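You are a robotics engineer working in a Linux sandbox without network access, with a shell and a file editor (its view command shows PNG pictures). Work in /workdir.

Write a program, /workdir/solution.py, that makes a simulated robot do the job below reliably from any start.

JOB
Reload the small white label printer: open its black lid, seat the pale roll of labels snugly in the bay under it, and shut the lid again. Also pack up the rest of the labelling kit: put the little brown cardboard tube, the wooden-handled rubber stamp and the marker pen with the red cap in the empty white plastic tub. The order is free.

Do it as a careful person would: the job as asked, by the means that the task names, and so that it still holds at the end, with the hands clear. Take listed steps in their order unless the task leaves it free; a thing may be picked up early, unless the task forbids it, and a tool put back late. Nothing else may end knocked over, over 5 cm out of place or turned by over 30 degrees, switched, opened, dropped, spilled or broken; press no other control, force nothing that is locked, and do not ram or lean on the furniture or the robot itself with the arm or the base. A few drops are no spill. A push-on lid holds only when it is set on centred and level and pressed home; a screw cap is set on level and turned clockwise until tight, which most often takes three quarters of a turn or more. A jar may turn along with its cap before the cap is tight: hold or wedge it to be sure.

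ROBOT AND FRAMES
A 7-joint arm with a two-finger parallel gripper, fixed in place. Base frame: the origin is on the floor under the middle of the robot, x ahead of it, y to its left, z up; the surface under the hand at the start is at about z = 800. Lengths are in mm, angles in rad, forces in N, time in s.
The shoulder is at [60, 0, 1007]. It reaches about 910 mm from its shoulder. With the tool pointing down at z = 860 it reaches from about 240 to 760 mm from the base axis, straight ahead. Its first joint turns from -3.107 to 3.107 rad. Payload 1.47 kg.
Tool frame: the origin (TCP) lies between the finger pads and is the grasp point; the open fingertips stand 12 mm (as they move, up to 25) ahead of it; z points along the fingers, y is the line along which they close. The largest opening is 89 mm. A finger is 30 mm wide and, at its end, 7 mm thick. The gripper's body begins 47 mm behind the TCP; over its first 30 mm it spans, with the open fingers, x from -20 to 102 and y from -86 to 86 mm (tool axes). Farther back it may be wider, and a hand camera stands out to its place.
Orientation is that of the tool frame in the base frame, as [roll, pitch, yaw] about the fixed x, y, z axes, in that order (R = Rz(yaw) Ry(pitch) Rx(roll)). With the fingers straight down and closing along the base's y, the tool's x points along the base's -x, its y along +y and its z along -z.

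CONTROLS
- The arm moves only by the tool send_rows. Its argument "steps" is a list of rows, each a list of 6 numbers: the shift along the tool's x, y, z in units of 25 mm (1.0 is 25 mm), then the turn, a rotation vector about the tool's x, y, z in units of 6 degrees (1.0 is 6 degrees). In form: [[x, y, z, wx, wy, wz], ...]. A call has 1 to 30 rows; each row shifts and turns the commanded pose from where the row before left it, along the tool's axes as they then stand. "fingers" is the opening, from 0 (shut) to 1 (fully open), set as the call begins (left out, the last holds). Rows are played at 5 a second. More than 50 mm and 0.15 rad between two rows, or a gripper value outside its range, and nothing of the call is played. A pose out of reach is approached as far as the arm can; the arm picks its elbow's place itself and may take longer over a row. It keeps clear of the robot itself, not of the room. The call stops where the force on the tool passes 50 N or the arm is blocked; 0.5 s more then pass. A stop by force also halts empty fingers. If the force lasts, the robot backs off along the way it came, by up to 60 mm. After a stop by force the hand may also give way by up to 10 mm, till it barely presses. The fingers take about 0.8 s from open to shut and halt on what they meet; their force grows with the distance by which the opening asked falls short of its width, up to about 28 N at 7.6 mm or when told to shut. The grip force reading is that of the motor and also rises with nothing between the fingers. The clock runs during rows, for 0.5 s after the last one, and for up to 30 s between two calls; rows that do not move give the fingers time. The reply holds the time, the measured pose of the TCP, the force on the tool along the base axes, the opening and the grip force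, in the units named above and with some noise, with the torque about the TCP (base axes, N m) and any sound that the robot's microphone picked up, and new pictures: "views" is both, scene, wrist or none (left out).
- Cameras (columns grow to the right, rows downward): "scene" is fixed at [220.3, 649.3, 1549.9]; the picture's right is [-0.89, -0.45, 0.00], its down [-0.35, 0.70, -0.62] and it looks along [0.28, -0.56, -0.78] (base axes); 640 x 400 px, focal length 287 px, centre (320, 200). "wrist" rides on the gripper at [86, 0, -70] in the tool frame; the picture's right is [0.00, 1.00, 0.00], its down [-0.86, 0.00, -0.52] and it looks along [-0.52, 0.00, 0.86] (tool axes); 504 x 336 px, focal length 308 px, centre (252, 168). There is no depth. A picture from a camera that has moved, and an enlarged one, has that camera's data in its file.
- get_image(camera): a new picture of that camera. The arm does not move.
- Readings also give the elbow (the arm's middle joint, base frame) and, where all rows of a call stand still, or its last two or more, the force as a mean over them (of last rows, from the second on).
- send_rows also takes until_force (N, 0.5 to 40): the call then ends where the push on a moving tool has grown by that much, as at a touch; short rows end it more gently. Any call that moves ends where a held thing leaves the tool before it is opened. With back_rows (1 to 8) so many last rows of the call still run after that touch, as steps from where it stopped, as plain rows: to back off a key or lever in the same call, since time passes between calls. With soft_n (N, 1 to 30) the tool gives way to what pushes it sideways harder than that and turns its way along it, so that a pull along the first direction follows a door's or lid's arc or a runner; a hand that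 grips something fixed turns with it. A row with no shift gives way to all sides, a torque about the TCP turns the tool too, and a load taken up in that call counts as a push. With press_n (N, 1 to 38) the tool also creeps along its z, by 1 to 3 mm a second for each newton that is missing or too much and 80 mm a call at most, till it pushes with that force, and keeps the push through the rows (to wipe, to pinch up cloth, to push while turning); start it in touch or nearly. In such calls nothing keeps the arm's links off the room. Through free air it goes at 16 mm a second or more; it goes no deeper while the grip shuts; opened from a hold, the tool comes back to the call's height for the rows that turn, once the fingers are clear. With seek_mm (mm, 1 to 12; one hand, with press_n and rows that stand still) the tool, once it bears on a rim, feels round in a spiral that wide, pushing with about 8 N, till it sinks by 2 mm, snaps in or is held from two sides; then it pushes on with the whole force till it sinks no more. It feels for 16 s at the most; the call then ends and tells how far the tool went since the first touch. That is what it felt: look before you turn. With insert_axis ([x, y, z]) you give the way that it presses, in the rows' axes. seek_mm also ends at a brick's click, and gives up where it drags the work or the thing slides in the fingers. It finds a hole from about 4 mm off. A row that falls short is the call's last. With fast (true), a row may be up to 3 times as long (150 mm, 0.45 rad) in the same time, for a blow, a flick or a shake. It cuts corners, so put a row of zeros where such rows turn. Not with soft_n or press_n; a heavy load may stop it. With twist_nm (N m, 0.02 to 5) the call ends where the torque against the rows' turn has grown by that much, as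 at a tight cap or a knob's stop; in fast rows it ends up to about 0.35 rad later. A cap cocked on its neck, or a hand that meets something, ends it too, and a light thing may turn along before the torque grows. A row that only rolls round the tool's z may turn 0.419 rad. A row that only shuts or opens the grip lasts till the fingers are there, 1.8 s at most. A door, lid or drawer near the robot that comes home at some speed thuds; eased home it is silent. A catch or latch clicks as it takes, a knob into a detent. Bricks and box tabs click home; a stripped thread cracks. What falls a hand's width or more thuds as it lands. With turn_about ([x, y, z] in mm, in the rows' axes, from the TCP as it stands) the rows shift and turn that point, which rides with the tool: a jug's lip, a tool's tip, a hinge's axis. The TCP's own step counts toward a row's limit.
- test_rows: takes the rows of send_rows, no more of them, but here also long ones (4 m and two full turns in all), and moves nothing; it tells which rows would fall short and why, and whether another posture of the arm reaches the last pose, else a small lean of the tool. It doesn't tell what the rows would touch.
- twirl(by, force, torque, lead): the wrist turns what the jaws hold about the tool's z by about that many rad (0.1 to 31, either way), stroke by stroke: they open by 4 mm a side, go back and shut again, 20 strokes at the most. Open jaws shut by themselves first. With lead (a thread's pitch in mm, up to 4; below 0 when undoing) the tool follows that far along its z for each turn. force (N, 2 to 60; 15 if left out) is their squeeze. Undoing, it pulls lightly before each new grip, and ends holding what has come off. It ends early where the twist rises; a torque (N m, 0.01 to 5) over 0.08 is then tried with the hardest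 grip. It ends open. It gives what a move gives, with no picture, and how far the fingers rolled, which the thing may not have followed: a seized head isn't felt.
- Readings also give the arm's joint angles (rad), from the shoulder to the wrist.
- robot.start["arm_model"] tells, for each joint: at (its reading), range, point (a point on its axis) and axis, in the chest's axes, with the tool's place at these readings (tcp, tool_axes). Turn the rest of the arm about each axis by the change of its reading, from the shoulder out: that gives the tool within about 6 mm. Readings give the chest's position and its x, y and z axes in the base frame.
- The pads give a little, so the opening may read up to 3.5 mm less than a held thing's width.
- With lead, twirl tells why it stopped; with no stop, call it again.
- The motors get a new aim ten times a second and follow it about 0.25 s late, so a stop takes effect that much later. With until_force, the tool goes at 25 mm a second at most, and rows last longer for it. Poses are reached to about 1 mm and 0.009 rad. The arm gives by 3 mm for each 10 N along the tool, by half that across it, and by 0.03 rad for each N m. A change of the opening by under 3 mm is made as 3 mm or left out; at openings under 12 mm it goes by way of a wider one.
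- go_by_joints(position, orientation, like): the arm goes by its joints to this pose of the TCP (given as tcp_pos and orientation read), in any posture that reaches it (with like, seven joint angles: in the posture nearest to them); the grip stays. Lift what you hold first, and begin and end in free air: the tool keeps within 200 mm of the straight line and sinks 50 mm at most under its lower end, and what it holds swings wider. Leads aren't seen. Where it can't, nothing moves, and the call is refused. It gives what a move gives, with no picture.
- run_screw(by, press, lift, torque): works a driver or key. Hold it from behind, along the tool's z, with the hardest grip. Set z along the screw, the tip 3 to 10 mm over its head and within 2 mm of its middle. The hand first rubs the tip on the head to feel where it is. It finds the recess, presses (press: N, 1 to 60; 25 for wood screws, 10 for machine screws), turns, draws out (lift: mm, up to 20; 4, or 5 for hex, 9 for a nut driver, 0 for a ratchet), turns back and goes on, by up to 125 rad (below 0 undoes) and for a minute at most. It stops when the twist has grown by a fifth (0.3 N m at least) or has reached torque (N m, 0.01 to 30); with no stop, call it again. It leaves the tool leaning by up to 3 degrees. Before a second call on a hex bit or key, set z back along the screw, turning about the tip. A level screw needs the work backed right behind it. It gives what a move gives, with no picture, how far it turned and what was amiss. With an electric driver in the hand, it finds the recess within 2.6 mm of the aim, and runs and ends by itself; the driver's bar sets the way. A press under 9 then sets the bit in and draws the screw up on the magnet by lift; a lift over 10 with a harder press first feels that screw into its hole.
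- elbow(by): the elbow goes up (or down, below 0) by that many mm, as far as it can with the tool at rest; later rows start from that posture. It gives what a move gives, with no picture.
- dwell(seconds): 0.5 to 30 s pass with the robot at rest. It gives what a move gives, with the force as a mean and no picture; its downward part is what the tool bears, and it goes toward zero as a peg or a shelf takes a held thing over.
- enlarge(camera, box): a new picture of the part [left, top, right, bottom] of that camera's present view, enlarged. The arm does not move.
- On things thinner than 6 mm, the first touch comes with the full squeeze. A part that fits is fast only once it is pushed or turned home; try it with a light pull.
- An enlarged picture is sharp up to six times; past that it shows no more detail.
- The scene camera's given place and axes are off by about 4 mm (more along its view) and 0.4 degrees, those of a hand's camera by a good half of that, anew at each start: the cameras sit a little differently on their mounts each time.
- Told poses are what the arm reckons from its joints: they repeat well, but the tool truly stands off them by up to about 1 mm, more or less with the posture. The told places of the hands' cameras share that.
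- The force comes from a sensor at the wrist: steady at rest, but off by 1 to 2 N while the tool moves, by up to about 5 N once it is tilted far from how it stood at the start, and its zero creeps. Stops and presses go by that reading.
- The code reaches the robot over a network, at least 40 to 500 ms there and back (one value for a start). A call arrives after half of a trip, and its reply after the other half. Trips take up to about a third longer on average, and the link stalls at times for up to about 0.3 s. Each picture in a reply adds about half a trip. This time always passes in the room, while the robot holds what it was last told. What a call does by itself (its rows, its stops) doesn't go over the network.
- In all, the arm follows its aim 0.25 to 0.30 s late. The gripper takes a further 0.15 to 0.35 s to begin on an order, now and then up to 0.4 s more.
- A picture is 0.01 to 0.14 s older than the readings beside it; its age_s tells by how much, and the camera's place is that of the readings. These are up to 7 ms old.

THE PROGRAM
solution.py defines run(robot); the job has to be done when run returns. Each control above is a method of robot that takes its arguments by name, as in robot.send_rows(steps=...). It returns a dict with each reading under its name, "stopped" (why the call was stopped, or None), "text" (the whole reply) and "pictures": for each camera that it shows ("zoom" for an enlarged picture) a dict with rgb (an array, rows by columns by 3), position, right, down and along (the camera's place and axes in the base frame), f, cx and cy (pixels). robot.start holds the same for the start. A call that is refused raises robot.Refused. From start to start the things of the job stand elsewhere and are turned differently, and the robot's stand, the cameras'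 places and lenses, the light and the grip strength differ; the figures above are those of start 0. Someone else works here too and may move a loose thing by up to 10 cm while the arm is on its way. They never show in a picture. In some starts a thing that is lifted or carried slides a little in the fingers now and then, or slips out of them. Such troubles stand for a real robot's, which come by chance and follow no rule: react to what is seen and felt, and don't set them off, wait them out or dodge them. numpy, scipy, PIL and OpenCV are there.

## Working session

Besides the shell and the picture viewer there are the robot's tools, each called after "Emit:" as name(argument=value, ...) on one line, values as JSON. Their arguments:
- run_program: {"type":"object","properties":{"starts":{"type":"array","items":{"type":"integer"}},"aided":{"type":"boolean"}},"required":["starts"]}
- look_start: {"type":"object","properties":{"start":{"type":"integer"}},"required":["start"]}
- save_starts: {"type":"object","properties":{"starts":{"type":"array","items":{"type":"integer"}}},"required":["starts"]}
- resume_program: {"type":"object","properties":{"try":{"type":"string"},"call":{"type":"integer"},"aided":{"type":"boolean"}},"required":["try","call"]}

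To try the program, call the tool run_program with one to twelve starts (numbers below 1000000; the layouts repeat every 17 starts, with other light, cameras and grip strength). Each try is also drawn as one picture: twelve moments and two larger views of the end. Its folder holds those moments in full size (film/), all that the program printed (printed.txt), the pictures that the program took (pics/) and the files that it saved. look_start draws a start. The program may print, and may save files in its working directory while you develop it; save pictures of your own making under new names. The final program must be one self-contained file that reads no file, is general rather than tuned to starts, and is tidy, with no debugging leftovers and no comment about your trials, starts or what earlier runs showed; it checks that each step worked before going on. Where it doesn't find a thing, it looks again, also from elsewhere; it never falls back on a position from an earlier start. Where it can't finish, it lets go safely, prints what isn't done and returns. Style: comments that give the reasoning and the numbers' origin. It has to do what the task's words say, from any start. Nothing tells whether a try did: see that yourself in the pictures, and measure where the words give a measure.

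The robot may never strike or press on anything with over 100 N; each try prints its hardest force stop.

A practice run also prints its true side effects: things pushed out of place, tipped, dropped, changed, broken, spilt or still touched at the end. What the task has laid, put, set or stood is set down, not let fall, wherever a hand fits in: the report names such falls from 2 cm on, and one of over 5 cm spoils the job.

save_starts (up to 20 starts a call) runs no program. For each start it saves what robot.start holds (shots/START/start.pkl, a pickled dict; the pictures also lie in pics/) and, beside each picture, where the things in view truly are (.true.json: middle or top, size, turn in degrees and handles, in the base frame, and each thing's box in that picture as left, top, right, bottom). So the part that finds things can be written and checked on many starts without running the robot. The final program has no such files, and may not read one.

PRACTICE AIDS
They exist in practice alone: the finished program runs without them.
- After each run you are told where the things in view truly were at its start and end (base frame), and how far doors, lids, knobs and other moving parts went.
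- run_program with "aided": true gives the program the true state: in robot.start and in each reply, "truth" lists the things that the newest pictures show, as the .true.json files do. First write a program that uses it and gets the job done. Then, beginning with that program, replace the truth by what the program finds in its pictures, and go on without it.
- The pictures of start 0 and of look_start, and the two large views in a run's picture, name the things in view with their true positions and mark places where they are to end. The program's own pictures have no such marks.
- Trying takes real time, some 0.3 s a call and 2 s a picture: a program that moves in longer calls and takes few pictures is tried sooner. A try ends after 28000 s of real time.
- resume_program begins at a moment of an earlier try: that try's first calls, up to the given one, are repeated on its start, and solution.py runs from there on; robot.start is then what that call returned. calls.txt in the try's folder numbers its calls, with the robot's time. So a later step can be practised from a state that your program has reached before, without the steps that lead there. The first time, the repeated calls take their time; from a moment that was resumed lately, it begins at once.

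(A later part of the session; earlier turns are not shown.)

```bash
cd /workdir; wc -l src/*.py; cat build.sh; cat tmp/ed.py; cat src/e_plan.py
```

```text
  109 src/a_head.py
  143 src/b_models.py
  307 src/c_vision.py
  192 src/d_arm.py
  299 src/e_plan.py
  544 src/f_job.py
  117 src/z_dev.py
 1711 total
#!/bin/bash
cd /workdir
cat src/a_head.py src/b_models.py src/c_vision.py src/d_arm.py src/e_plan.py src/f_job.py > solution.py
[ "$1" = dev ] && cat src/z_dev.py >> solution.py
python -c "import solution" && wc -l solution.py
def sub(f,a,b,n=1):
    f='/workdir/src/'+{'A':'a_head','B':'b_models','C':'c_vision','D':'d_arm','P':'e_plan','J':'f_job','Z':'z_dev'}[f]+'.py'
    s=open(f).read(); assert s.count(a)>=1,(f,a); open(f,'w').write(s.replace(a,b,n))
# ---------------------------------------------------------------------------------- planning

HOVER = 110.0                           # a thing is approached from this far above
RELEASE = 5.0                           # each finger opens by this much to let go
STACKING = 8.0                          # the cost of standing the stamp on another thing
BERTH = 4.0                             # piled fruit topples at a touch, so crowding it costs more
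LEANS = np.radians([0, 12, -12, 24, -24])


@dataclass(eq=False)
class Grip:
    """A way to hold a thing, in the thing's own frame."""
    point: np.ndarray                   # what comes between the pads
    depth: float                        # how far the fingertips go past that point
    width: float
    heading: float
    lean: float                         # toward the heading
    play: float                         # room beside each finger on the way down
    penalty: float = 0.0
    setback: float = 0.0                # how far the point lies to the camera's side of the fingers

    def opening(self):
        return self.width + 2 * self.play

    def hand(self, pose, roll=0.0):
        """The hand on a thing at this pose; `roll` turns both about the thing's length."""
        axes = (turn(UP * pose[3]) @ turn([roll, 0, 0])
                @ tool_axes(self.heading, ahead(self.heading) * self.lean))
        tips = to_base(pose, self.point) + axes @ [-self.setback, 0, self.depth]
        return Hand.with_tips(tips, axes, self.width)


def grips(point, depth, width, headings, leans=LEANS, penalty=0.0):
    for heading, lean, play in itertools.product(headings, leans, (11.0, 6.0)):
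        # The lower corner of a leaning finger, 15 mm from its middle, stays 2 mm off the ground.
        deepest = (point[2] - 2 - 15 * abs(np.sin(lean))) / np.cos(lean)
        yield Grip(np.array(point, float), min(depth, deepest), width, heading, lean, play,
                   penalty + (play < 10) + max(2 - deepest, 0) * 0.5)


ACROSS, BY_ENDS = (0.0, np.pi), (np.pi / 2, -np.pi / 2)     # headings on a thing's x
ALL_ROUND = np.arange(12) * np.pi / 6
# A roll that stands on end is taken with this lean and laid down with a quarter turn less. The
# two keep the back of the hand and the camera equally far off the counter.
STEEP = np.radians(58)
# Roll and fingers together are wider than the bay, so the roll goes in held by the top 11 mm
# of its ends. It then slides the last 2 cm, where no finger fits.
ROLL_DEPTH = 11.0
ROLL_SETBACK = 3.0                      # keeps the camera off the open lid
SEATING_GRIPS = [replace(grip, setback=ROLL_SETBACK) for grip in
                 grips((0, 0, ROLL_RADIUS), ROLL_DEPTH - ROLL_RADIUS, ROLL_LENGTH, BY_ENDS)]
GRIPS = {
    PEN: [grip for x in (0, -32, 40) for grip in
          grips((x, 0, PEN_RADIUS), 6, 2 * PEN_RADIUS, ACROSS, penalty=abs(x) / 8)],
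    TUBE: [*grips((0, 0, TUBE_RADIUS), 4, 2 * TUBE_RADIUS, ACROSS, penalty=1.0),
           *grips((0, 0, TUBE_RADIUS), 4, TUBE_LENGTH, BY_ENDS),
           # Along a wall, only the fingers' corners get at its ends.
           *(replace(grip, setback=side) for side in (-12, 12) for grip in
             grips((0, 0, TUBE_RADIUS), 4, TUBE_LENGTH, BY_ENDS, [0.0], penalty=12.0))],
    STAMP: list(grips((0, 0, KNOB_HEIGHT), 14, 2 * KNOB_RADIUS, ALL_ROUND)),
    ROLL: [*grips((0, 0, ROLL_RADIUS), 10, 2 * ROLL_RADIUS, ACROSS, penalty=12.0),
           *grips((0, 0, ROLL_RADIUS), 0, ROLL_LENGTH, BY_ENDS, penalty=12.0)],
    ROLL_ON_END: list(grips((0, 0, ROLL_LENGTH / 2), 10, 2 * ROLL_RADIUS, ALL_ROUND, [STEEP]))}
[USUAL_STAMP_GRIP, _] = grips((0, 0, KNOB_HEIGHT), 14, 2 * KNOB_RADIUS, [np.pi / 2], LEANS[1:2])
[ROLL_LAID_OVER, _] = grips((0, 0, ROLL_RADIUS), 10, 2 * ROLL_RADIUS, [0.0], [STEEP - np.pi / 2])


def fallen_stamp_grips(shape, along, crosswise):
    """By the round knob or, where it lies lengthwise in a gap, by an end of the flat block."""
    block, _, handle = (points for _, points in shape.parts)
    knob = handle[48:72].mean(0)        # the middle of its widest disc
    yield from grips(knob, 12, 2 * KNOB_RADIUS, along)
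    yield from grips(knob, 12, 2 * KNOB_RADIUS, np.add.outer(along, (-0.5, 0.5)).flat, penalty=4.0)
    for end in (block[:4].mean(0), block[4:].mean(0)):
        if end[2] > 10:                 # not the end that it rests on
            yield from grips(0.9 * end + 0.1 * block.mean(0), 12, 17.0, crosswise, penalty=6.0)


GRIPS[STAMP_ON_SIDE] = list(fallen_stamp_grips(STAMP_ON_SIDE, BY_ENDS, ACROSS))
GRIPS[STAMP_ON_END] = list(fallen_stamp_grips(STAMP_ON_END, ACROSS, BY_ENDS))


def strain(hand, hover=HOVER):
    """The cost of a pose to the arm, with the hover above it: 0 is easy, 50 is out of reach."""
    above = hand.shifted(UP * hover)
    near, far = sorted([hand.reach(), above.reach()])
    return (3 * ramp(far, EASY_REACH, FULL_REACH) + max(far - FULL_REACH, LEAST_REACH - near, 0)
            + np.interp(hand.twist(), [1.0, EASY_TWIST, FULL_TWIST, np.pi], [0, 3, 25, 100])
            + 4 * ramp(above.elbow_back(), 60, 160) + 3 * np.linalg.norm(hand.lean))


def crowding(gap):
    """The cost of passing a thing by this gap: none from 10 mm on, 10 at 2 mm, then steep."""
    return 10 * ramp(gap, 10, 2) ** 2 + 5 * np.maximum(2 - gap, 0)


class Clutter:
    """Where things that are no part of the job stand, as a cost for each place in space.

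    A place is clear if some picture shows bare ground behind it, which gives sharp outlines,
    or if it lies above the surface that pairs of pictures have measured there.
    """
    CORNER, CELL = np.array([340.0, -450.0, TABLE]), np.array([4.0, 4.0, 25.0])
    CELLS = (150, 300, 12)

    def __init__(self):
        self.suspect, self.clear = np.zeros((2, *self.CELLS), bool)
        self.tops = np.full(self.CELLS[:2], 250.0)      # till measured, anything may be tall
        self.tall = np.zeros(self.CELLS[:2], bool)
        self.costs = np.zeros(self.CELLS)

    def measure(self, surfaces):
        """Take the heights over the counter from these sets of surface points."""
        heights = np.ma.masked_all((len(surfaces), *self.CELLS[:2]))
        for layer, points in zip(heights, surfaces):
            points = points[np.argsort(points[:, 2])]   # so that the highest is written last
            cells = np.round((points - self.CORNER) / self.CELL).astype(int)[:, :2]
            inside = ((cells >= 0) & (cells < self.CELLS[:2])).all(1) & (points[:, 2] > TABLE - 20)
            layer[tuple(cells[inside].T)] = points[inside, 2] - TABLE
        # Medians get rid of false matches. Glossy fruit seems up to 20 mm lower than it is.
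        tops = ndimage.median_filter(np.ma.median(heights, axis=0).filled(-np.inf), 3)
        nearby = ndimage.maximum_filter(tops, 7)
        self.tops = np.where(np.isfinite(nearby), np.maximum(nearby, 0) + 20, self.tops)
        # What is taller than any thing of the job is clutter, whatever its colour.
        self.tall = ndimage.binary_opening(tops > TAB_TOP + 20, np.ones((4, 4)))

    def add(self, view, things):
        places = self.CORNER + np.indices(self.CELLS).reshape(3, self.CELLS[0], -1).T * self.CELL
        marks = view.sample(view.ground_map(things), view.project(places)).T.reshape(self.CELLS)
        # What shows nearer than x = 390 is the counter's edge or the robot's foot.
        behind = view.on_level(view.project(places), TABLE)[..., 0].T.reshape(self.CELLS)
        self.suspect |= (marks < -0.5) & (behind > 390)
        self.clear |= marks > 0.5
        below = np.arange(self.CELLS[2]) * self.CELL[2] <= self.tops[..., None]
        # Nothing is thinner than three cells, or hangs out by more than 70 mm from its foot.
        blocked = ndimage.binary_opening(self.suspect & ~self.clear, np.ones((3, 3, 1)))
        blocked &= ndimage.distance_transform_edt(~blocked[..., :1], self.CELL) < 70
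        blocked = (blocked | self.tall[..., None]) & below
        # The hand comes from above, so a place is as bad as any over it.
        blocked = np.maximum.accumulate(blocked[..., ::-1], axis=2)[..., ::-1]
        self.costs = np.zeros(self.CELLS)
        for level in np.flatnonzero(blocked.any((0, 1))):
            outside, inside = (ndimage.distance_transform_edt(mask, self.CELL[0])
                               for mask in (~blocked[..., level], blocked[..., level]))
            self.costs[..., level] = BERTH * crowding(outside - inside - self.CELL[0])

    def cost(self, points):
        """The cost of the worst point in each set of points."""
        cells = np.moveaxis((points - self.CORNER) / self.CELL, -1, 0)
        return ndimage.map_coordinates(self.costs, cells, order=1).max(-1)

    def hides(self, thing, view):
        """Whether the line of sight to a thing passes through clutter."""
        line = np.linspace(thing.pose[:3], view.position, 60)
        return self.cost(line) > BERTH * crowding(-self.CELL[0])


class Counter:
    """What is known of the counter: the things of the job, and the clutter round them."""

    def __init__(self):
        self.things = {}
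        self.clutter = Clutter()
        self.failed = []                # (name, hand) of grips and set-downs that went wrong

    def others(self, *names):
        return [thing for name, thing in self.things.items() if name not in names]

    def packed(self, name):
        """What lies in the tub, other than this thing."""
        return [thing for thing in self.others(name, "tub") if self.in_tub(thing.pose[:3])]

    @staticmethod
    def gap(points, things):
        """The least distance of each set of points from these things."""
        return np.min([thing.distance(points).min(-1) for thing in things]
                      + [np.full(points.shape[:-2], 100.0)], axis=0)

    def risk(self, name, points, leeway=0.0):
        """The cost of lowering each set of points, which belong to a thing or its hand, to here."""
        packed = [thing for thing in self.packed(name) if thing.shape is not STAMP]
        rest = [thing for thing in self.others(name) if thing not in packed]
        gap = np.minimum(self.gap(points, rest), self.gap(points[:, ::3] + UP * 35, rest))
        # To touch what already lies in the tub does little harm.
        return (crowding(gap + leeway) + 0.3 * np.minimum(crowding(self.gap(points, packed)), 40)
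                + self.clutter.cost(points))

    def failures(self, name, hand):
        """How often taking this thing or setting it down went wrong with the hand about here."""
        return sum(other == name and np.linalg.norm(hand.tcp - tried.tcp) < 25
                   and abs(hand.heading - tried.heading) < 0.4 for other, tried in self.failed)

    def grip_costs(self, name, choices):
        """{grip: cost} for taking a thing in each of these ways, cheapest first."""
        costs = {}
        for grip in choices:
            hand = grip.hand(self.things[name].pose)
            risk = self.risk(name, hand.points(grip.opening())[None])[0]
            costs[grip] = grip.penalty + strain(hand) + risk + 6 * self.failures(name, hand)
        return dict(sorted(costs.items(), key=lambda entry: entry[1]))

    def best_push(self, name):
        """(hand, shift) for the shut fingers to slide a thing along to where there is more room."""
        thing = self.things[name]
        body = to_base(thing.pose, skin([points for _, points in thing.shape.parts], 12))
        options = []
        for angle, side, spin in itertools.product(ACROSS + BY_ENDS, (0, -10, 10), ALL_ROUND[::3]):
            way = ahead(thing.pose[3] + angle)
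            behind = ((body - thing.pose[:3]) @ way).min() - 21     # half a finger, and 6 mm room
            tips = thing.pose[:3] + way * behind + np.cross(UP, way) * side + UP * 3
            hand = Hand.with_tips(tips, tool_axes(thing.pose[3] + spin), 0)
            shifts = np.linspace(0, 70, 5)[:, None, None] * way
            cost = (self.risk(name, hand.points(0) + shifts).max() + strain(hand) + abs(side) / 3
                    + self.risk(name, body + shifts).mean() + 25 * self.failures(name, hand))
            options.append((cost, hand, shifts[-1, 0]))
        return min(options, key=lambda option: option[0])[1:]

    def spots_in_tub(self, name, shape):
        """(cost, pose) of the places on the tub's floor that have room for this shape."""
        tub = self.things["tub"]
        body = skin([points for _, points in shape.parts], 12)
        grid = box(np.arange(-60, 61, 10), np.arange(-40, 41, 8), [TUB_FLOOR])
        poses, bodies = [], []
        for yaw in np.arange(24) * np.pi / 12:
            points = grid[:, None] + body @ turn(UP * yaw).T
            fits = beyond_rim(points).max(1) < -17      # rim and taper take 17 mm
            poses += [np.append(spot, tub.pose[3] + yaw) for spot in to_base(tub.pose, grid[fits])]
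            bodies += list(to_base(tub.pose, points[fits]))
        bodies = np.array(bodies)
        costs = self.risk(name, bodies, leeway=4)       # the sloping wall guides what brushes it
        # The stamp falls over unless it stands on the bare floor, so it needs a place of its own.
        if name == "stamp":
            costs += STACKING * (self.gap(bodies, self.packed(name)) < 2)
        elif self.things.get("stamp") not in self.packed(name):
            costs += np.min([cost + STACKING * (Thing(STAMP, pose).distance(bodies).min(1) < 4)
                             for cost, pose in self.stamp_places()], axis=0)
        return [(costs[index], poses[index]) for index in np.argsort(costs)[:600]]

    def stamp_places(self):
        """(cost, pose) of the best place for the stamp in each 30 mm square of the tub."""
        squares = defaultdict(list)
        for cost, pose in self.spots_in_tub("stamp", STAMP):
            squares[tuple(pose[:2] // 30)].append((cost, pose))
        return [self.best_place("stamp", STAMP, USUAL_STAMP_GRIP, spots)[:2]
                for spots in squares.values()]

    def spots_on_mat(self, name, near):
        """(cost, pose) of bare places round a point, with room for the hand on all sides."""
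        grid = box(np.arange(360, 640, 20), np.arange(-100, 500, 20), [TABLE])
        patch = grid[:, None] + np.vstack([discs((radius, 10)) for radius in (25, 50, 75)])
        costs = (crowding(self.gap(patch, self.others(name)) - 10) + self.clutter.cost(patch)
                 + 0.01 * np.linalg.norm(grid[:, :2] - near[:2], axis=1))
        return [(costs[index], np.append(grid[index], yaw))
                for index in np.argsort(costs)[:10] for yaw in np.arange(12) * np.pi / 6]

    def in_tub(self, point):
        return "tub" in self.things and beyond_rim(to_own(self.things["tub"].pose, point)) < -7

    def best_place(self, name, shape, grip, spots):
        """(cost, pose, hand) of the best of these spots for a thing that is held this way."""
        options, opening = [], grip.width + 2 * RELEASE
        for roll in LEANS if shape in (PEN, TUBE) and grip.heading in ACROSS else [0.0]:
            for yaw in {pose[3] for _, pose in spots}:
                hand = grip.hand(np.array([0, 0, 0, yaw]), roll)
                # A finger that is rolled down meets the ground before the thing does.
                tips = hand.to_base(np.vstack(finger_boxes(opening)))
                hand = hand.shifted(UP * max(1 - tips[:, 2].min(), 0))
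                for cost, pose in spots:
                    if pose[3] == yaw:
                        there = hand.shifted(pose[:3]).unwound()
                        options.append((cost + strain(there), pose, there))
        options.sort(key=lambda option: option[0])
        best = (np.inf, None, None)
        while options and options[0][0] < best[0] - 0.3:
            batch, options = options[:50], options[50:]
            risks = self.risk(name, np.array([hand.points(opening) for _, _, hand in batch]))
            for (cost, pose, hand), risk in zip(batch, risks):
                cost += risk + 25 * self.failures(name, hand)
                if cost < best[0]:
                    best = (cost, pose, hand)
        return best

    def packing_grip(self, name):
        """The grip that suits both where a thing lies and where it is to go in the tub."""
        shape = self.things[name].shape
        spots = self.spots_in_tub(name, shape)
        tried, best = set(), (np.inf, None)
        for grip, cost in self.grip_costs(name, GRIPS[shape]).items():
            if cost + spots[0][0] > best[0]:
                break
            kind = (grip.width, grip.lean, round(grip.point @ ahead(grip.heading)))
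            if kind not in tried:       # grips of one kind fit the tub alike
                tried.add(kind)
                total = cost + self.best_place(name, shape, grip, spots)[0]
                if total < best[0]:
                    best = (total, grip)
        return best[1]
```

```bash
cd /workdir; cat src/f_job.py
```

```text
# --------------------------------------------------------------------------------------- job

KIT = ("pen", "tube", "stamp")          # the long pen needs the empty tub, the tall stamp is last
# A clear view of the right thing matches by over 0.8, a shaded or partly hidden one by 0.6.
# Look-alikes get 0.55 at most, but white tub walls pass for the roll by up to 0.7, and the printer
# has to be seen well to be worked on. Less will do for a thing that is where it was expected,
# and in the tub, where nothing else is red or brown.
SURE = {"printer": 0.78, "roll": 0.75, "tub": 0.6, "pen": 0.58, "tube": 0.58, "stamp": 0.58}
LIKELY = 0.35
# Camera places (x, y). From 460 mm over the counter a picture spans 750 x 500 mm.
OVERVIEW, CLOSE_VIEW = 460.0, 350.0
# The far row looks back on the things, which shows how much room there is between them and the
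# fruit behind them.
SURVEY = [(450, 220), (400, 460), (640, 440), (770, 280), (820, 110), (820, -70), (760, -260),
          (600, -120), (620, 160), (420, 0)]
WIDER_SURVEY = [(420, -200), (330, 150), (330, 330), (520, 560)]
ATTEMPTS = 8


class Lost(Trouble):
    """A thing is nowhere to be seen, so that trying again is of no use."""


class Moved(Trouble):
    """A thing is seen in a new place, so that the step has to be planned again."""


@dataclass(eq=False)
class Load:
    """What the hand holds."""
    name: str
    shape: Shape
    grip: Grip
    origin: np.ndarray                  # where it was taken from
    solids: list                        # in the tool frame


class Job:
    def __init__(self, robot):
        self.arm, self.counter = Arm(robot), Counter()
        self.things = self.counter.things
        # The things that have to be looked for, and the point at which to begin.
        self.astray = {name: self.arm.hand.tcp for name in SHAPES}
        self.mat, self.offset = None, np.zeros(2)
        self.load = None
        self.blocked = defaultdict(int)         # grips in a row that were stopped on the way down
        self.seated = self.latched = False

    # Moving about

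    def travel(self, goal, opening=None):
        """Go up, across and down again, on the lowest level on which the way is clear."""
        if not self.load:
            self.arm.unwind()
        widest = round(max(opening or 0, self.arm.opening))
        held = skin(self.load.solids, 12) if self.load else np.zeros((0, 3))

        def points(hand):
            return np.vstack([hand.points(widest), hand.to_base(held)])

        for level in TABLE + np.array([50, 80, 110, 140, 175, 215, 260]):
            ends = [hand.shifted(UP * max(level - points(hand)[:, 2].min(), 0)).within_reach()
                    for hand in (self.arm.hand, goal)]
            swept = np.array([points(hand) for hand in ends[0].way_to(ends[1], 20)])
            costs = self.counter.clutter.cost(swept)
            if (self.counter.gap(swept, self.things.values()).min() > 15
                    and costs.max() < 2 + min(max(costs[0], costs[-1]), 6)):
                break
        # A load goes at half speed, so that it does not roll far if it falls.
        self.arm.swing(*ends, goal, opening=opening, step=22 if self.load else 45)

    def back_off(self):
        """After trouble: take stock of the fingers, and go up out of the way."""
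        if not self.feel_load() and self.arm.reply["finger_force"] > 8:
            self.arm.grip(self.arm.opening + 2 * RELEASE)
        rise = TABLE + 130 - self.arm.hand.tcp[2]
        if rise > 0:
            self.arm.follow([self.arm.hand.shifted(UP * rise).within_reach()])
        self.arm.unwind()

    # Looking

    def look(self):
        reply = self.arm.picture()
        self.feel_load()
        view = View(reply, self.mat, self.offset, self.load.solids if self.load else ())
        if self.mat is None:
            self.mat = view.mat
        return view

    def look_from(self, point, height=OVERVIEW, headings=np.radians([0, 45, -45, 90, -90])):
        """A view straight down on a point, with the heading that is easiest on the arm."""
        camera = np.array([max(point[0], 330), point[1], TABLE + height])
        hands = [Hand.looking_down(camera, heading).within_reach() for heading in headings]
        easiest = min(hands, key=lambda hand: strain(hand, 0) + abs(hand.heading))
        with suppress(FellShort):       # a view from near by serves as well
            self.travel(easiest, FULL_OPENING)
        return self.look()

    def look_at(self, point):
        return self.look_from(point, CLOSE_VIEW)

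    def spot(self, view, name, shapes, near=None):
        """The best match for a thing in a view: anywhere, or within 200 mm of a point."""
        def allowed(point):
            return (150 < point[0] < 950 and -400 < point[1] < 750
                    and (near is None or np.linalg.norm(point[:2] - near[:2]) < 200))

        # The other things are left out, so that none of them is taken for this one.
        view = view.without(self.counter.others(name, "tub", *self.astray))
        # What has no mat round it is part of the shop, where the arm has no business.
        found = [thing for shape in shapes for thing in search(view, shape, allowed)
                 if self.counter.in_tub(thing.pose[:3]) or surrounded(view, thing, "mat", 35) > 0.1]
        for thing in found:             # slats and posts match wood well, but run on past the model
            if name in ("tube", "stamp") and surrounded(view, thing, "wood", 12) > 0.025:
                thing.score *= 0.65
        best = max(found, key=trust, default=None)
        if best and name != "tub" and self.counter.in_tub(best.pose[:3]):
            best = refine(view, Thing(best.shape, best.pose + [0, 0, TUB_FLOOR, 0]))
        return best

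    def accept(self, name, thing):
        """Take this match for the thing, if it is good enough."""
        if thing is None:
            return False
        inside = name in KIT and self.counter.in_tub(thing.pose[:3])
        if trust(thing) < (LIKELY if inside else SURE[name]):
            return False
        self.things[name] = thing
        self.astray.pop(name, None)
        return True

    def recheck(self, view, name, exactly=True):
        """Fit a known thing to a new view. If it should show there but doesn't, it is astray."""
        old = self.things[name]
        inside = self.counter.in_tub(old.pose[:3])
        clear = view.without(self.counter.others(name, "tub" if inside else name))
        unmoved = rated(clear, old, 4)
        if unmoved.seen < (0.25 if exactly else 0.6):
            return
        new = refine(clear, old, 3)
        if new.score < 0.7:             # shaded, hidden or moved? Does another place match better?
            shapes = [old.shape] if name == "printer" else SHAPES[name]
            rivals = [refine(clear, old, 30), self.spot(view, name, shapes, old.pose)]
            rival = max(filter(None, rivals), key=trust)
            better = trust(rival) > trust(new) + 0.15
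            if better and self.accept(name, rival) or self.counter.clutter.hides(old, view):
                return
            if better or new.score < LIKELY:
                self.astray[name] = old.pose[:3]
                return
        if new.seen > 0.8 or exactly and unmoved.score < 0.6 * new.score:
            self.things[name] = new     # else the last full view is the more exact one

    def review(self, view, name):
        """Fit this thing to a new view, and see that the others are still in their places."""
        if name not in self.astray:
            self.recheck(view, name)
        if not self.load:               # a held thing creeps in the fingers: no time for that
            for other in set(self.things) - set(self.astray) - {name}:
                self.recheck(view, other, exactly=False)

    def survey(self):
        """Look over the whole counter: find the things and map the clutter."""
        views, surfaces = [], []
        for place in SURVEY:
            views.append(self.look_from(place))
            hand = self.arm.hand
            aside = 45 * hand.axes[:, 1]
            if not self.arm.follow([hand.shifted(aside if aside @ hand.tcp < 0 else -aside)]):
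                surfaces.append(surface_points(views[-1], self.look()))
        self.counter.clutter.measure(surfaces)
        for name, shapes in SHAPES.items():
            found = []
            for view in views:
                found += filter(None, [self.spot(view, name, shapes[:1])])
                if found and trust(found[-1]) > 0.9:
                    break
            best = max(found, key=trust, default=None)
            if best and not self.accept(name, best):
                self.astray[name] = best.pose[:3]
        for view in views:
            self.counter.clutter.add(view, self.things.values())

    def find(self, name):
        """The thing as last fitted. If it is astray, look for it from more and more places."""
        if name not in self.astray:
            return self.things[name]
        if self.load:
            self.put_on_mat()
        x, y, _ = self.astray[name]
        places = sorted(SURVEY + WIDER_SURVEY, key=lambda at: np.hypot(at[0] - x, at[1] - y))
        for place in [(x, y)] + places:
            view = self.look_from(place)
            self.review(view, name)     # it may have knocked another thing away, and lie there
            thing = self.spot(view, name, SHAPES[name])
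            if thing and 0.45 < trust(thing) < 0.9:     # worth a closer look
                thing = self.spot(self.look_at(thing.pose), name, SHAPES[name], thing.pose)
            if self.accept(name, thing):
                return thing
        raise Lost(f"the {name} is nowhere to be seen")

    def inspect(self, name):
        """Look straight down on a thing, which also shows best how much room there is round it."""
        view = self.look_at(self.find(name).pose)
        self.review(view, name)
        self.counter.clutter.add(view, self.things.values())
        return self.find(name)

    def confirm(self, name, planned):
        """Look again, and give the thing's pose now. It has to be about as it was planned for."""
        load = self.load
        view = self.look()
        if load is not self.load:
            raise Trouble(f"the {load.name} slipped out")
        self.review(view, name)
        now = self.things[name]
        if name in self.astray:
            raise Trouble(f"the {name} is not where it was")
        change = now.pose - planned.pose
        change[3] = wrap(change[3], now.shape.period)
        # A plan keeps about 10 mm of room round the hand, and holds for no larger change.
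        if now.shape is not planned.shape or np.hypot(*change[:2]) > 12 or abs(change[3]) > 0.2:
            raise Moved(f"the {name} has been moved")
        return planned.pose + change

    def calibrate(self):
        """Measure how the camera sits on its mount.

        Seen from straight above with opposite headings, the printer seems displaced by the
        same amount in opposite directions.
        """
        printer = self.find("printer")
        fits = []
        for side in (1, -1):
            view = self.look_from(printer.pose, 300, [side * np.pi / 2])
            self.recheck(view, "printer")
            fits.append(self.find("printer").pose)
        half = (fits[0] - fits[1]) / 2
        if np.linalg.norm(half[:3]) > 8 or abs(half[3]) > 0.04:
            raise Trouble("the printer has moved between two pictures")
        self.offset += view.axes[:2] @ half[:3]
        self.things["printer"].pose += half

    # Taking and setting down

    def feel_load(self):
        """Whether the fingers still have their load. The pads give by up to 3.5 mm."""
        if self.load and abs(self.arm.opening - self.load.grip.width) > 4.5:
            self.astray[self.load.name] = self.arm.hand.tcp
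            self.load = None
        return self.load is not None

    def holds(self, name):
        """Whether the hand holds this thing. Anything else is put down."""
        if self.load and self.load.name != name:
            self.put_on_mat()
        return self.load is not None

    def take(self, name, grip):
        """Grip a thing and lift it, with two more looks at it on the way down."""
        thing = self.things[name]
        self.counter.failed.append((name, grip.hand(thing.pose)))      # till it has worked
        self.travel(grip.hand(thing.pose).shifted(UP * HOVER), grip.opening())
        for height in (40, 0):
            pose = self.confirm(name, thing)
            hand = grip.hand(pose)
            if self.arm.follow([hand.shifted(UP * height)], until_force=5):
                self.blocked[name] += 1
                raise Trouble(f"the fingers could not get down to the {name}")
        self.blocked[name] = 0
        self.astray[name] = pose[:3]    # should the fingers push it or miss it
        if abs(self.arm.grip(grip.width - 8) - grip.width) > 4.5:
            self.arm.grip(grip.opening())
            raise Trouble(f"the fingers missed the {name}")
        solids = [hand.to_tool(solid) for solid in self.things.pop(name).solids()]
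        self.load = Load(name, thing.shape, grip, pose[:3], solids)
        self.arm.move(hand.shifted(UP * 30))
        if not self.feel_load():
            raise Trouble(f"the {name} stayed behind")
        self.counter.failed.pop()

    def free(self, name):
        """If two grips in a row have not got down to a thing, push it out of its corner."""
        if self.blocked[name] < 2:
            return
        self.blocked[name] = 1
        hand, shift = self.counter.best_push(name)
        self.counter.failed.append((name, hand))        # another time, push another way
        self.travel(hand.shifted(UP * HOVER), 0)
        self.arm.move(hand, step=4, until_force=4)
        self.astray[name] = self.things[name].pose[:3] + shift
        self.arm.follow([hand.shifted(shift)], step=4, until_force=3)
        raise Moved(f"the {name} had to be pushed free first")

    def set_down(self, hand, early):
        """Lower the load till it touches, which may be `early` mm above this pose, and let go."""
        name = self.load.name
        self.counter.failed.append((name, hand))        # till it has worked
        touched = (self.arm.follow([hand.shifted(UP * 12)], step=5, until_force=4)
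                   or self.arm.follow([hand.shifted(UP * -12)], step=2, until_force=3))
        if not self.feel_load():
            raise Trouble(f"the {name} slipped out")
        if not touched or self.arm.hand.tcp[2] - hand.tcp[2] > early:
            raise Trouble(f"the {name} did not touch down where it should")
        self.counter.failed.pop()
        # Where the hand is tilted sideways, the lower finger sinks as it opens.
        self.arm.move(self.arm.hand.shifted(UP * (1 + RELEASE * abs(hand.axes[2, 1]))))
        self.arm.grip(self.arm.opening + 2 * RELEASE)
        self.load = None
        self.astray[name] = hand.tcp
        self.arm.move(self.arm.hand.shifted(UP * HOVER).within_reach())

    def put_on_mat(self):
        """Put the load down on a bare place near where it came from."""
        load = self.load
        spots = self.counter.spots_on_mat(load.name, load.origin)
        _, _, hand = self.counter.best_place(load.name, load.shape, load.grip, spots)
        self.travel(hand.shifted(UP * 50))
        self.set_down(hand, 25)

    # The kit

    def is_packed(self, name):
        self.find("tub")
        return self.counter.in_tub(self.find(name).pose[:3])

    def pack(self, name):
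        if not self.holds(name):
            if self.is_packed(name):
                return
            self.inspect(name)
            self.free(name)
            self.find("tub")
            self.take(name, self.counter.packing_grip(name))
        load, tub = self.load, self.things["tub"]
        spots = self.counter.spots_in_tub(name, load.shape)
        _, pose, hand = self.counter.best_place(name, load.shape, load.grip, spots)
        self.travel(hand.shifted(UP * HOVER))
        self.arm.move(hand.shifted(self.confirm("tub", tub)[:3] - tub.pose[:3] + UP * 65))
        shift = self.confirm("tub", tub)[:3] - tub.pose[:3]
        self.set_down(hand.shifted(shift), 20)
        self.things[name] = Thing(load.shape, pose + np.append(shift, 0))
        del self.astray[name]
        self.inspect("tub")
        if not self.is_packed(name):
            raise Trouble(f"the {name} is not in the tub")

    # The printer

    @staticmethod
    def over(pose, x, z, opening=0.0, lean=0.0):
        """The hand in line with the printer, its fingertips at (x, 0, z) in the printer's frame."""
        axes = tool_axes(pose[3], ahead(pose[3]) * lean)
        return Hand.with_tips(to_base(pose, [x, 0, z]), axes, opening)

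    def see_lid(self):
        """The lid's state. The farther it is open, the more of the bay's white rim shows."""
        for _ in range(3):
            pose = self.find("printer").pose
            view = self.look_at(to_base(pose, BAY))
            printer = max((refine(view, Thing(shape, pose)) for shape in SHAPES["printer"]),
                          key=trust)
            if trust(printer) > 0.65:
                rim = view.share(view.match["pale"], to_base(printer.pose, BAY_SIDES))
                shape = PRINTER_SHUT if rim < 0.15 else PRINTER_AJAR if rim < 0.85 else PRINTER_OPEN
                self.things["printer"] = replace(printer, shape=shape)
                return shape
            self.astray["printer"] = pose[:3]
        raise Trouble("the printer cannot be made out")

    def open_lid(self):
        """Swing the lid half open by its tab, then push it on to its stop.

        The wrist cannot follow the whole swing, but friction holds the lid at any angle.
        """
        printer = self.things["printer"]

        def on_tab(pose, lean, angle=0.0):
            axes = turn(UP * pose[3]) @ turn([0, angle, 0]) @ tool_axes(0.0, ahead(0) * lean)
            return Hand.with_tips(to_base(pose, swung(TAB - 2 * UP, angle)), axes, TAB_WIDTH)

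        # Leaning outward at first keeps the wrist within reach at the end of the swing.
        lean = min(np.radians([18, 24, 30]), key=lambda lean: lean + max(
            on_tab(printer.pose, lean, LID_AJAR).reach() - EASY_REACH, 0))
        self.travel(on_tab(printer.pose, lean).shifted(UP * HOVER), TAB_WIDTH + 20)
        self.arm.move(on_tab(self.confirm("printer", printer), lean).shifted(UP * 45))
        pose = self.confirm("printer", printer)
        self.arm.move(on_tab(pose, lean), until_force=5)
        if abs(self.arm.grip(0) - TAB_WIDTH) > 4.5:
            raise Trouble("the fingers missed the lid's tab")
        self.things["printer"] = Thing(PRINTER_OPEN, pose)      # the most that it may take up
        self.arm.move(*(on_tab(pose, lean, angle) for angle in np.linspace(0, LID_AJAR, 19)[1:]))
        self.arm.grip(TAB_WIDTH + 22)
        self.arm.move(self.arm.hand.shifted(-30 * self.arm.hand.axes[:, 2]))
        # The shut fingers push 55 mm above the hinge, till their front is 10 mm past it.
        self.arm.move(self.over(pose, 12, 175), opening=0)
        self.arm.move(self.over(pose, 12, 130))
        self.arm.move(self.over(pose, HINGE[0] - 5, 130), step=5)
        self.arm.move(self.over(pose, 50, 130))

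    def take_roll(self):
        """Take the roll by its ends. If they cannot be got at, first lay it somewhere better."""
        roll = self.inspect("roll")
        self.free("roll")
        choices = GRIPS[roll.shape] + (SEATING_GRIPS if roll.shape is ROLL else [])
        grip = next(iter(self.counter.grip_costs("roll", choices)))
        self.take("roll", grip)
        if grip not in SEATING_GRIPS:
            if roll.shape is ROLL_ON_END:
                self.load.shape, self.load.grip = ROLL, ROLL_LAID_OVER
            self.put_on_mat()
            raise Moved("the roll had to be laid elsewhere first")

    def put_roll_in(self):
        """Lower the roll into the bay till the fingertips stand on its rim, and let go."""
        printer = self.things["printer"]
        on_rim = self.over(printer.pose, BAY[0] - ROLL_SETBACK, BAY_RIM, ROLL_LENGTH)
        above = on_rim.shifted(UP * (2 * ROLL_RADIUS - ROLL_DEPTH + 18))
        # From over the bay the roll would hide the printer, so the last look is from beside it.
        side = np.sign(to_own(printer.pose, self.arm.hand.tcp)[1])
        self.travel(above.shifted(100 * side * ahead(printer.pose[3] + np.pi / 2)))
        self.confirm("printer", printer)
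        self.arm.move(above, step=25)
        self.set_down(on_rim, 5)

    def feel_roll(self):
        """Whether the roll lies on the bay's floor. The shut fingers feel for its top."""
        pose = self.things["printer"].pose
        lean = np.radians(12)           # so that the camera clears the lid
        top = self.over(pose, BAY[0], BAY[2] + 2 * ROLL_RADIUS, lean=lean)
        self.travel(top.shifted(UP * 70), 0)    # a roll that lay on the rim would be 58 mm higher
        touched = self.arm.follow([top.shifted(UP * -8)], step=3, until_force=4)
        height = self.arm.hand.tcp[2] - top.tcp[2]
        self.arm.move(top.shifted(UP * HOVER))
        # On its end it is 9 mm taller: still under the lid, but out of the fingers' reach.
        if height > ROLL_LENGTH - 2 * ROLL_RADIUS + 5:
            self.square_roll()
            raise Trouble("the roll was caught on the bay's rim")
        if height > 6:
            print("Not as it should be: the roll stands on its end in the bay.")
        return bool(touched) and height > -5

    def square_roll(self):
        """A roll that has slipped may hang askew in the bay. Squeezed straight, it slides in."""
        pose = self.things["printer"].pose
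        self.arm.grip(FULL_OPENING)
        self.arm.move(self.over(pose, BAY[0] - ROLL_SETBACK, BAY_RIM + 3, ROLL_LENGTH),
                      until_force=4)
        self.arm.grip(ROLL_LENGTH)
        self.arm.grip(ROLL_LENGTH + 2 * RELEASE)

    def shut_lid(self):
        """Wipe the lid shut with the near edge of the fingertips, the tab passing between them."""
        printer = self.things["printer"]
        opening = TAB_WIDTH + 14

        def on_lid(pose, angle):        # that edge is 15 mm from the middle of the fingers
            x, _, z = swung([HINGE[0] - 60, 0, LID_TOP], angle)
            return self.over(pose, x + 15, z, opening)

        def behind(pose, height):       # the open lid's top edge leans 23 mm past the hinge
            return self.over(pose, HINGE[0] + 23 + 8 + 15, height, opening)

        self.travel(behind(printer.pose, 185), opening)
        pose = self.confirm("printer", printer)
        self.arm.move(behind(pose, 135), until_force=5)
        self.arm.move(*(on_lid(pose, angle) for angle in np.radians(np.arange(90, 9, -5))), step=6)
        self.arm.move(self.arm.hand.shifted(UP * 35))
        self.things["printer"] = Thing(PRINTER_SHUT, pose)

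    def latch_lid(self):
        """Press the lid home by the top of its tab, harder and harder till its catch clicks."""
        printer = self.things["printer"]
        self.travel(self.over(printer.pose, TAB[0], TAB_TOP + 45), 0)
        home = self.over(self.confirm("printer", printer), TAB[0], TAB_TOP)
        self.arm.move(home.shifted(UP * 20))
        touched = self.arm.follow([home.shifted(UP * -6)], step=2, until_force=4)
        clicked = touched and ("click" in str(self.arm.reply.get("heard")) or self.arm.press(36))
        height = self.arm.hand.tcp[2] - home.tcp[2]
        self.arm.follow([home.shifted(UP * 70)])        # falls short by what the arm gave
        # A lid that only rests on its catch has its tab nearly 4 mm higher.
        if not touched or not clicked and height > 1.5:
            raise Trouble("the lid's catch did not take")

    def reload(self):
        """Do whatever the printer needs next, till it is shut with the roll in its bay."""
        for _ in range(8):              # six rounds, if all goes well
            if self.holds("roll"):
                self.put_roll_in()
            lid = self.see_lid()
            if self.seated and lid is PRINTER_SHUT:
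                if self.latched:
                    return
                self.latch_lid()
                self.latched = True
            elif self.seated or lid is PRINTER_AJAR:
                self.shut_lid()
            elif lid is PRINTER_SHUT:
                self.open_lid()
            elif "roll" in self.astray and self.feel_roll():
                self.seated = True
            else:
                self.take_roll()
        raise Trouble("the printer's lid does not stay as it is put")

    # Dealing with trouble

    def attempt(self, step):
        """Try a step till it works. Every step begins from what is seen and held at the time."""
        for _ in range(ATTEMPTS):
            try:
                step()
                return True
            except (Trouble, self.arm.robot.Refused) as trouble:
                print(f"Trouble: {trouble}")
                self.recover(keep_load=isinstance(trouble, Moved))
                if isinstance(trouble, Lost):
                    break
        self.recover(keep_load=False)
        return False

    def recover(self, keep_load):
        """Get clear. A load that met with trouble may sit askew, so it is put down."""
        for _ in range(3):
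            try:
                self.back_off()
                if self.load and not keep_load:
                    self.put_on_mat()
                return
            except (Trouble, self.arm.robot.Refused) as trouble:
                print(f"Trouble in getting clear: {trouble}")


def run(robot):
    job = Job(robot)
    look_into_tub = partial(job.inspect, "tub")
    steps = {f"the {name} is not in the tub": partial(job.pack, name) for name in KIT}
    steps["the printer is not reloaded and shut"] = job.reload
    for step in (job.survey, job.calibrate, look_into_tub, *steps.values(), look_into_tub):
        job.attempt(step)
    # Each step first looks whether it is done, so a second round both checks and makes good.
    undone = [what for what, step in steps.items() if not job.attempt(step)]
    print("Not done: " + "; ".join(undone) if undone else "Done.")
```

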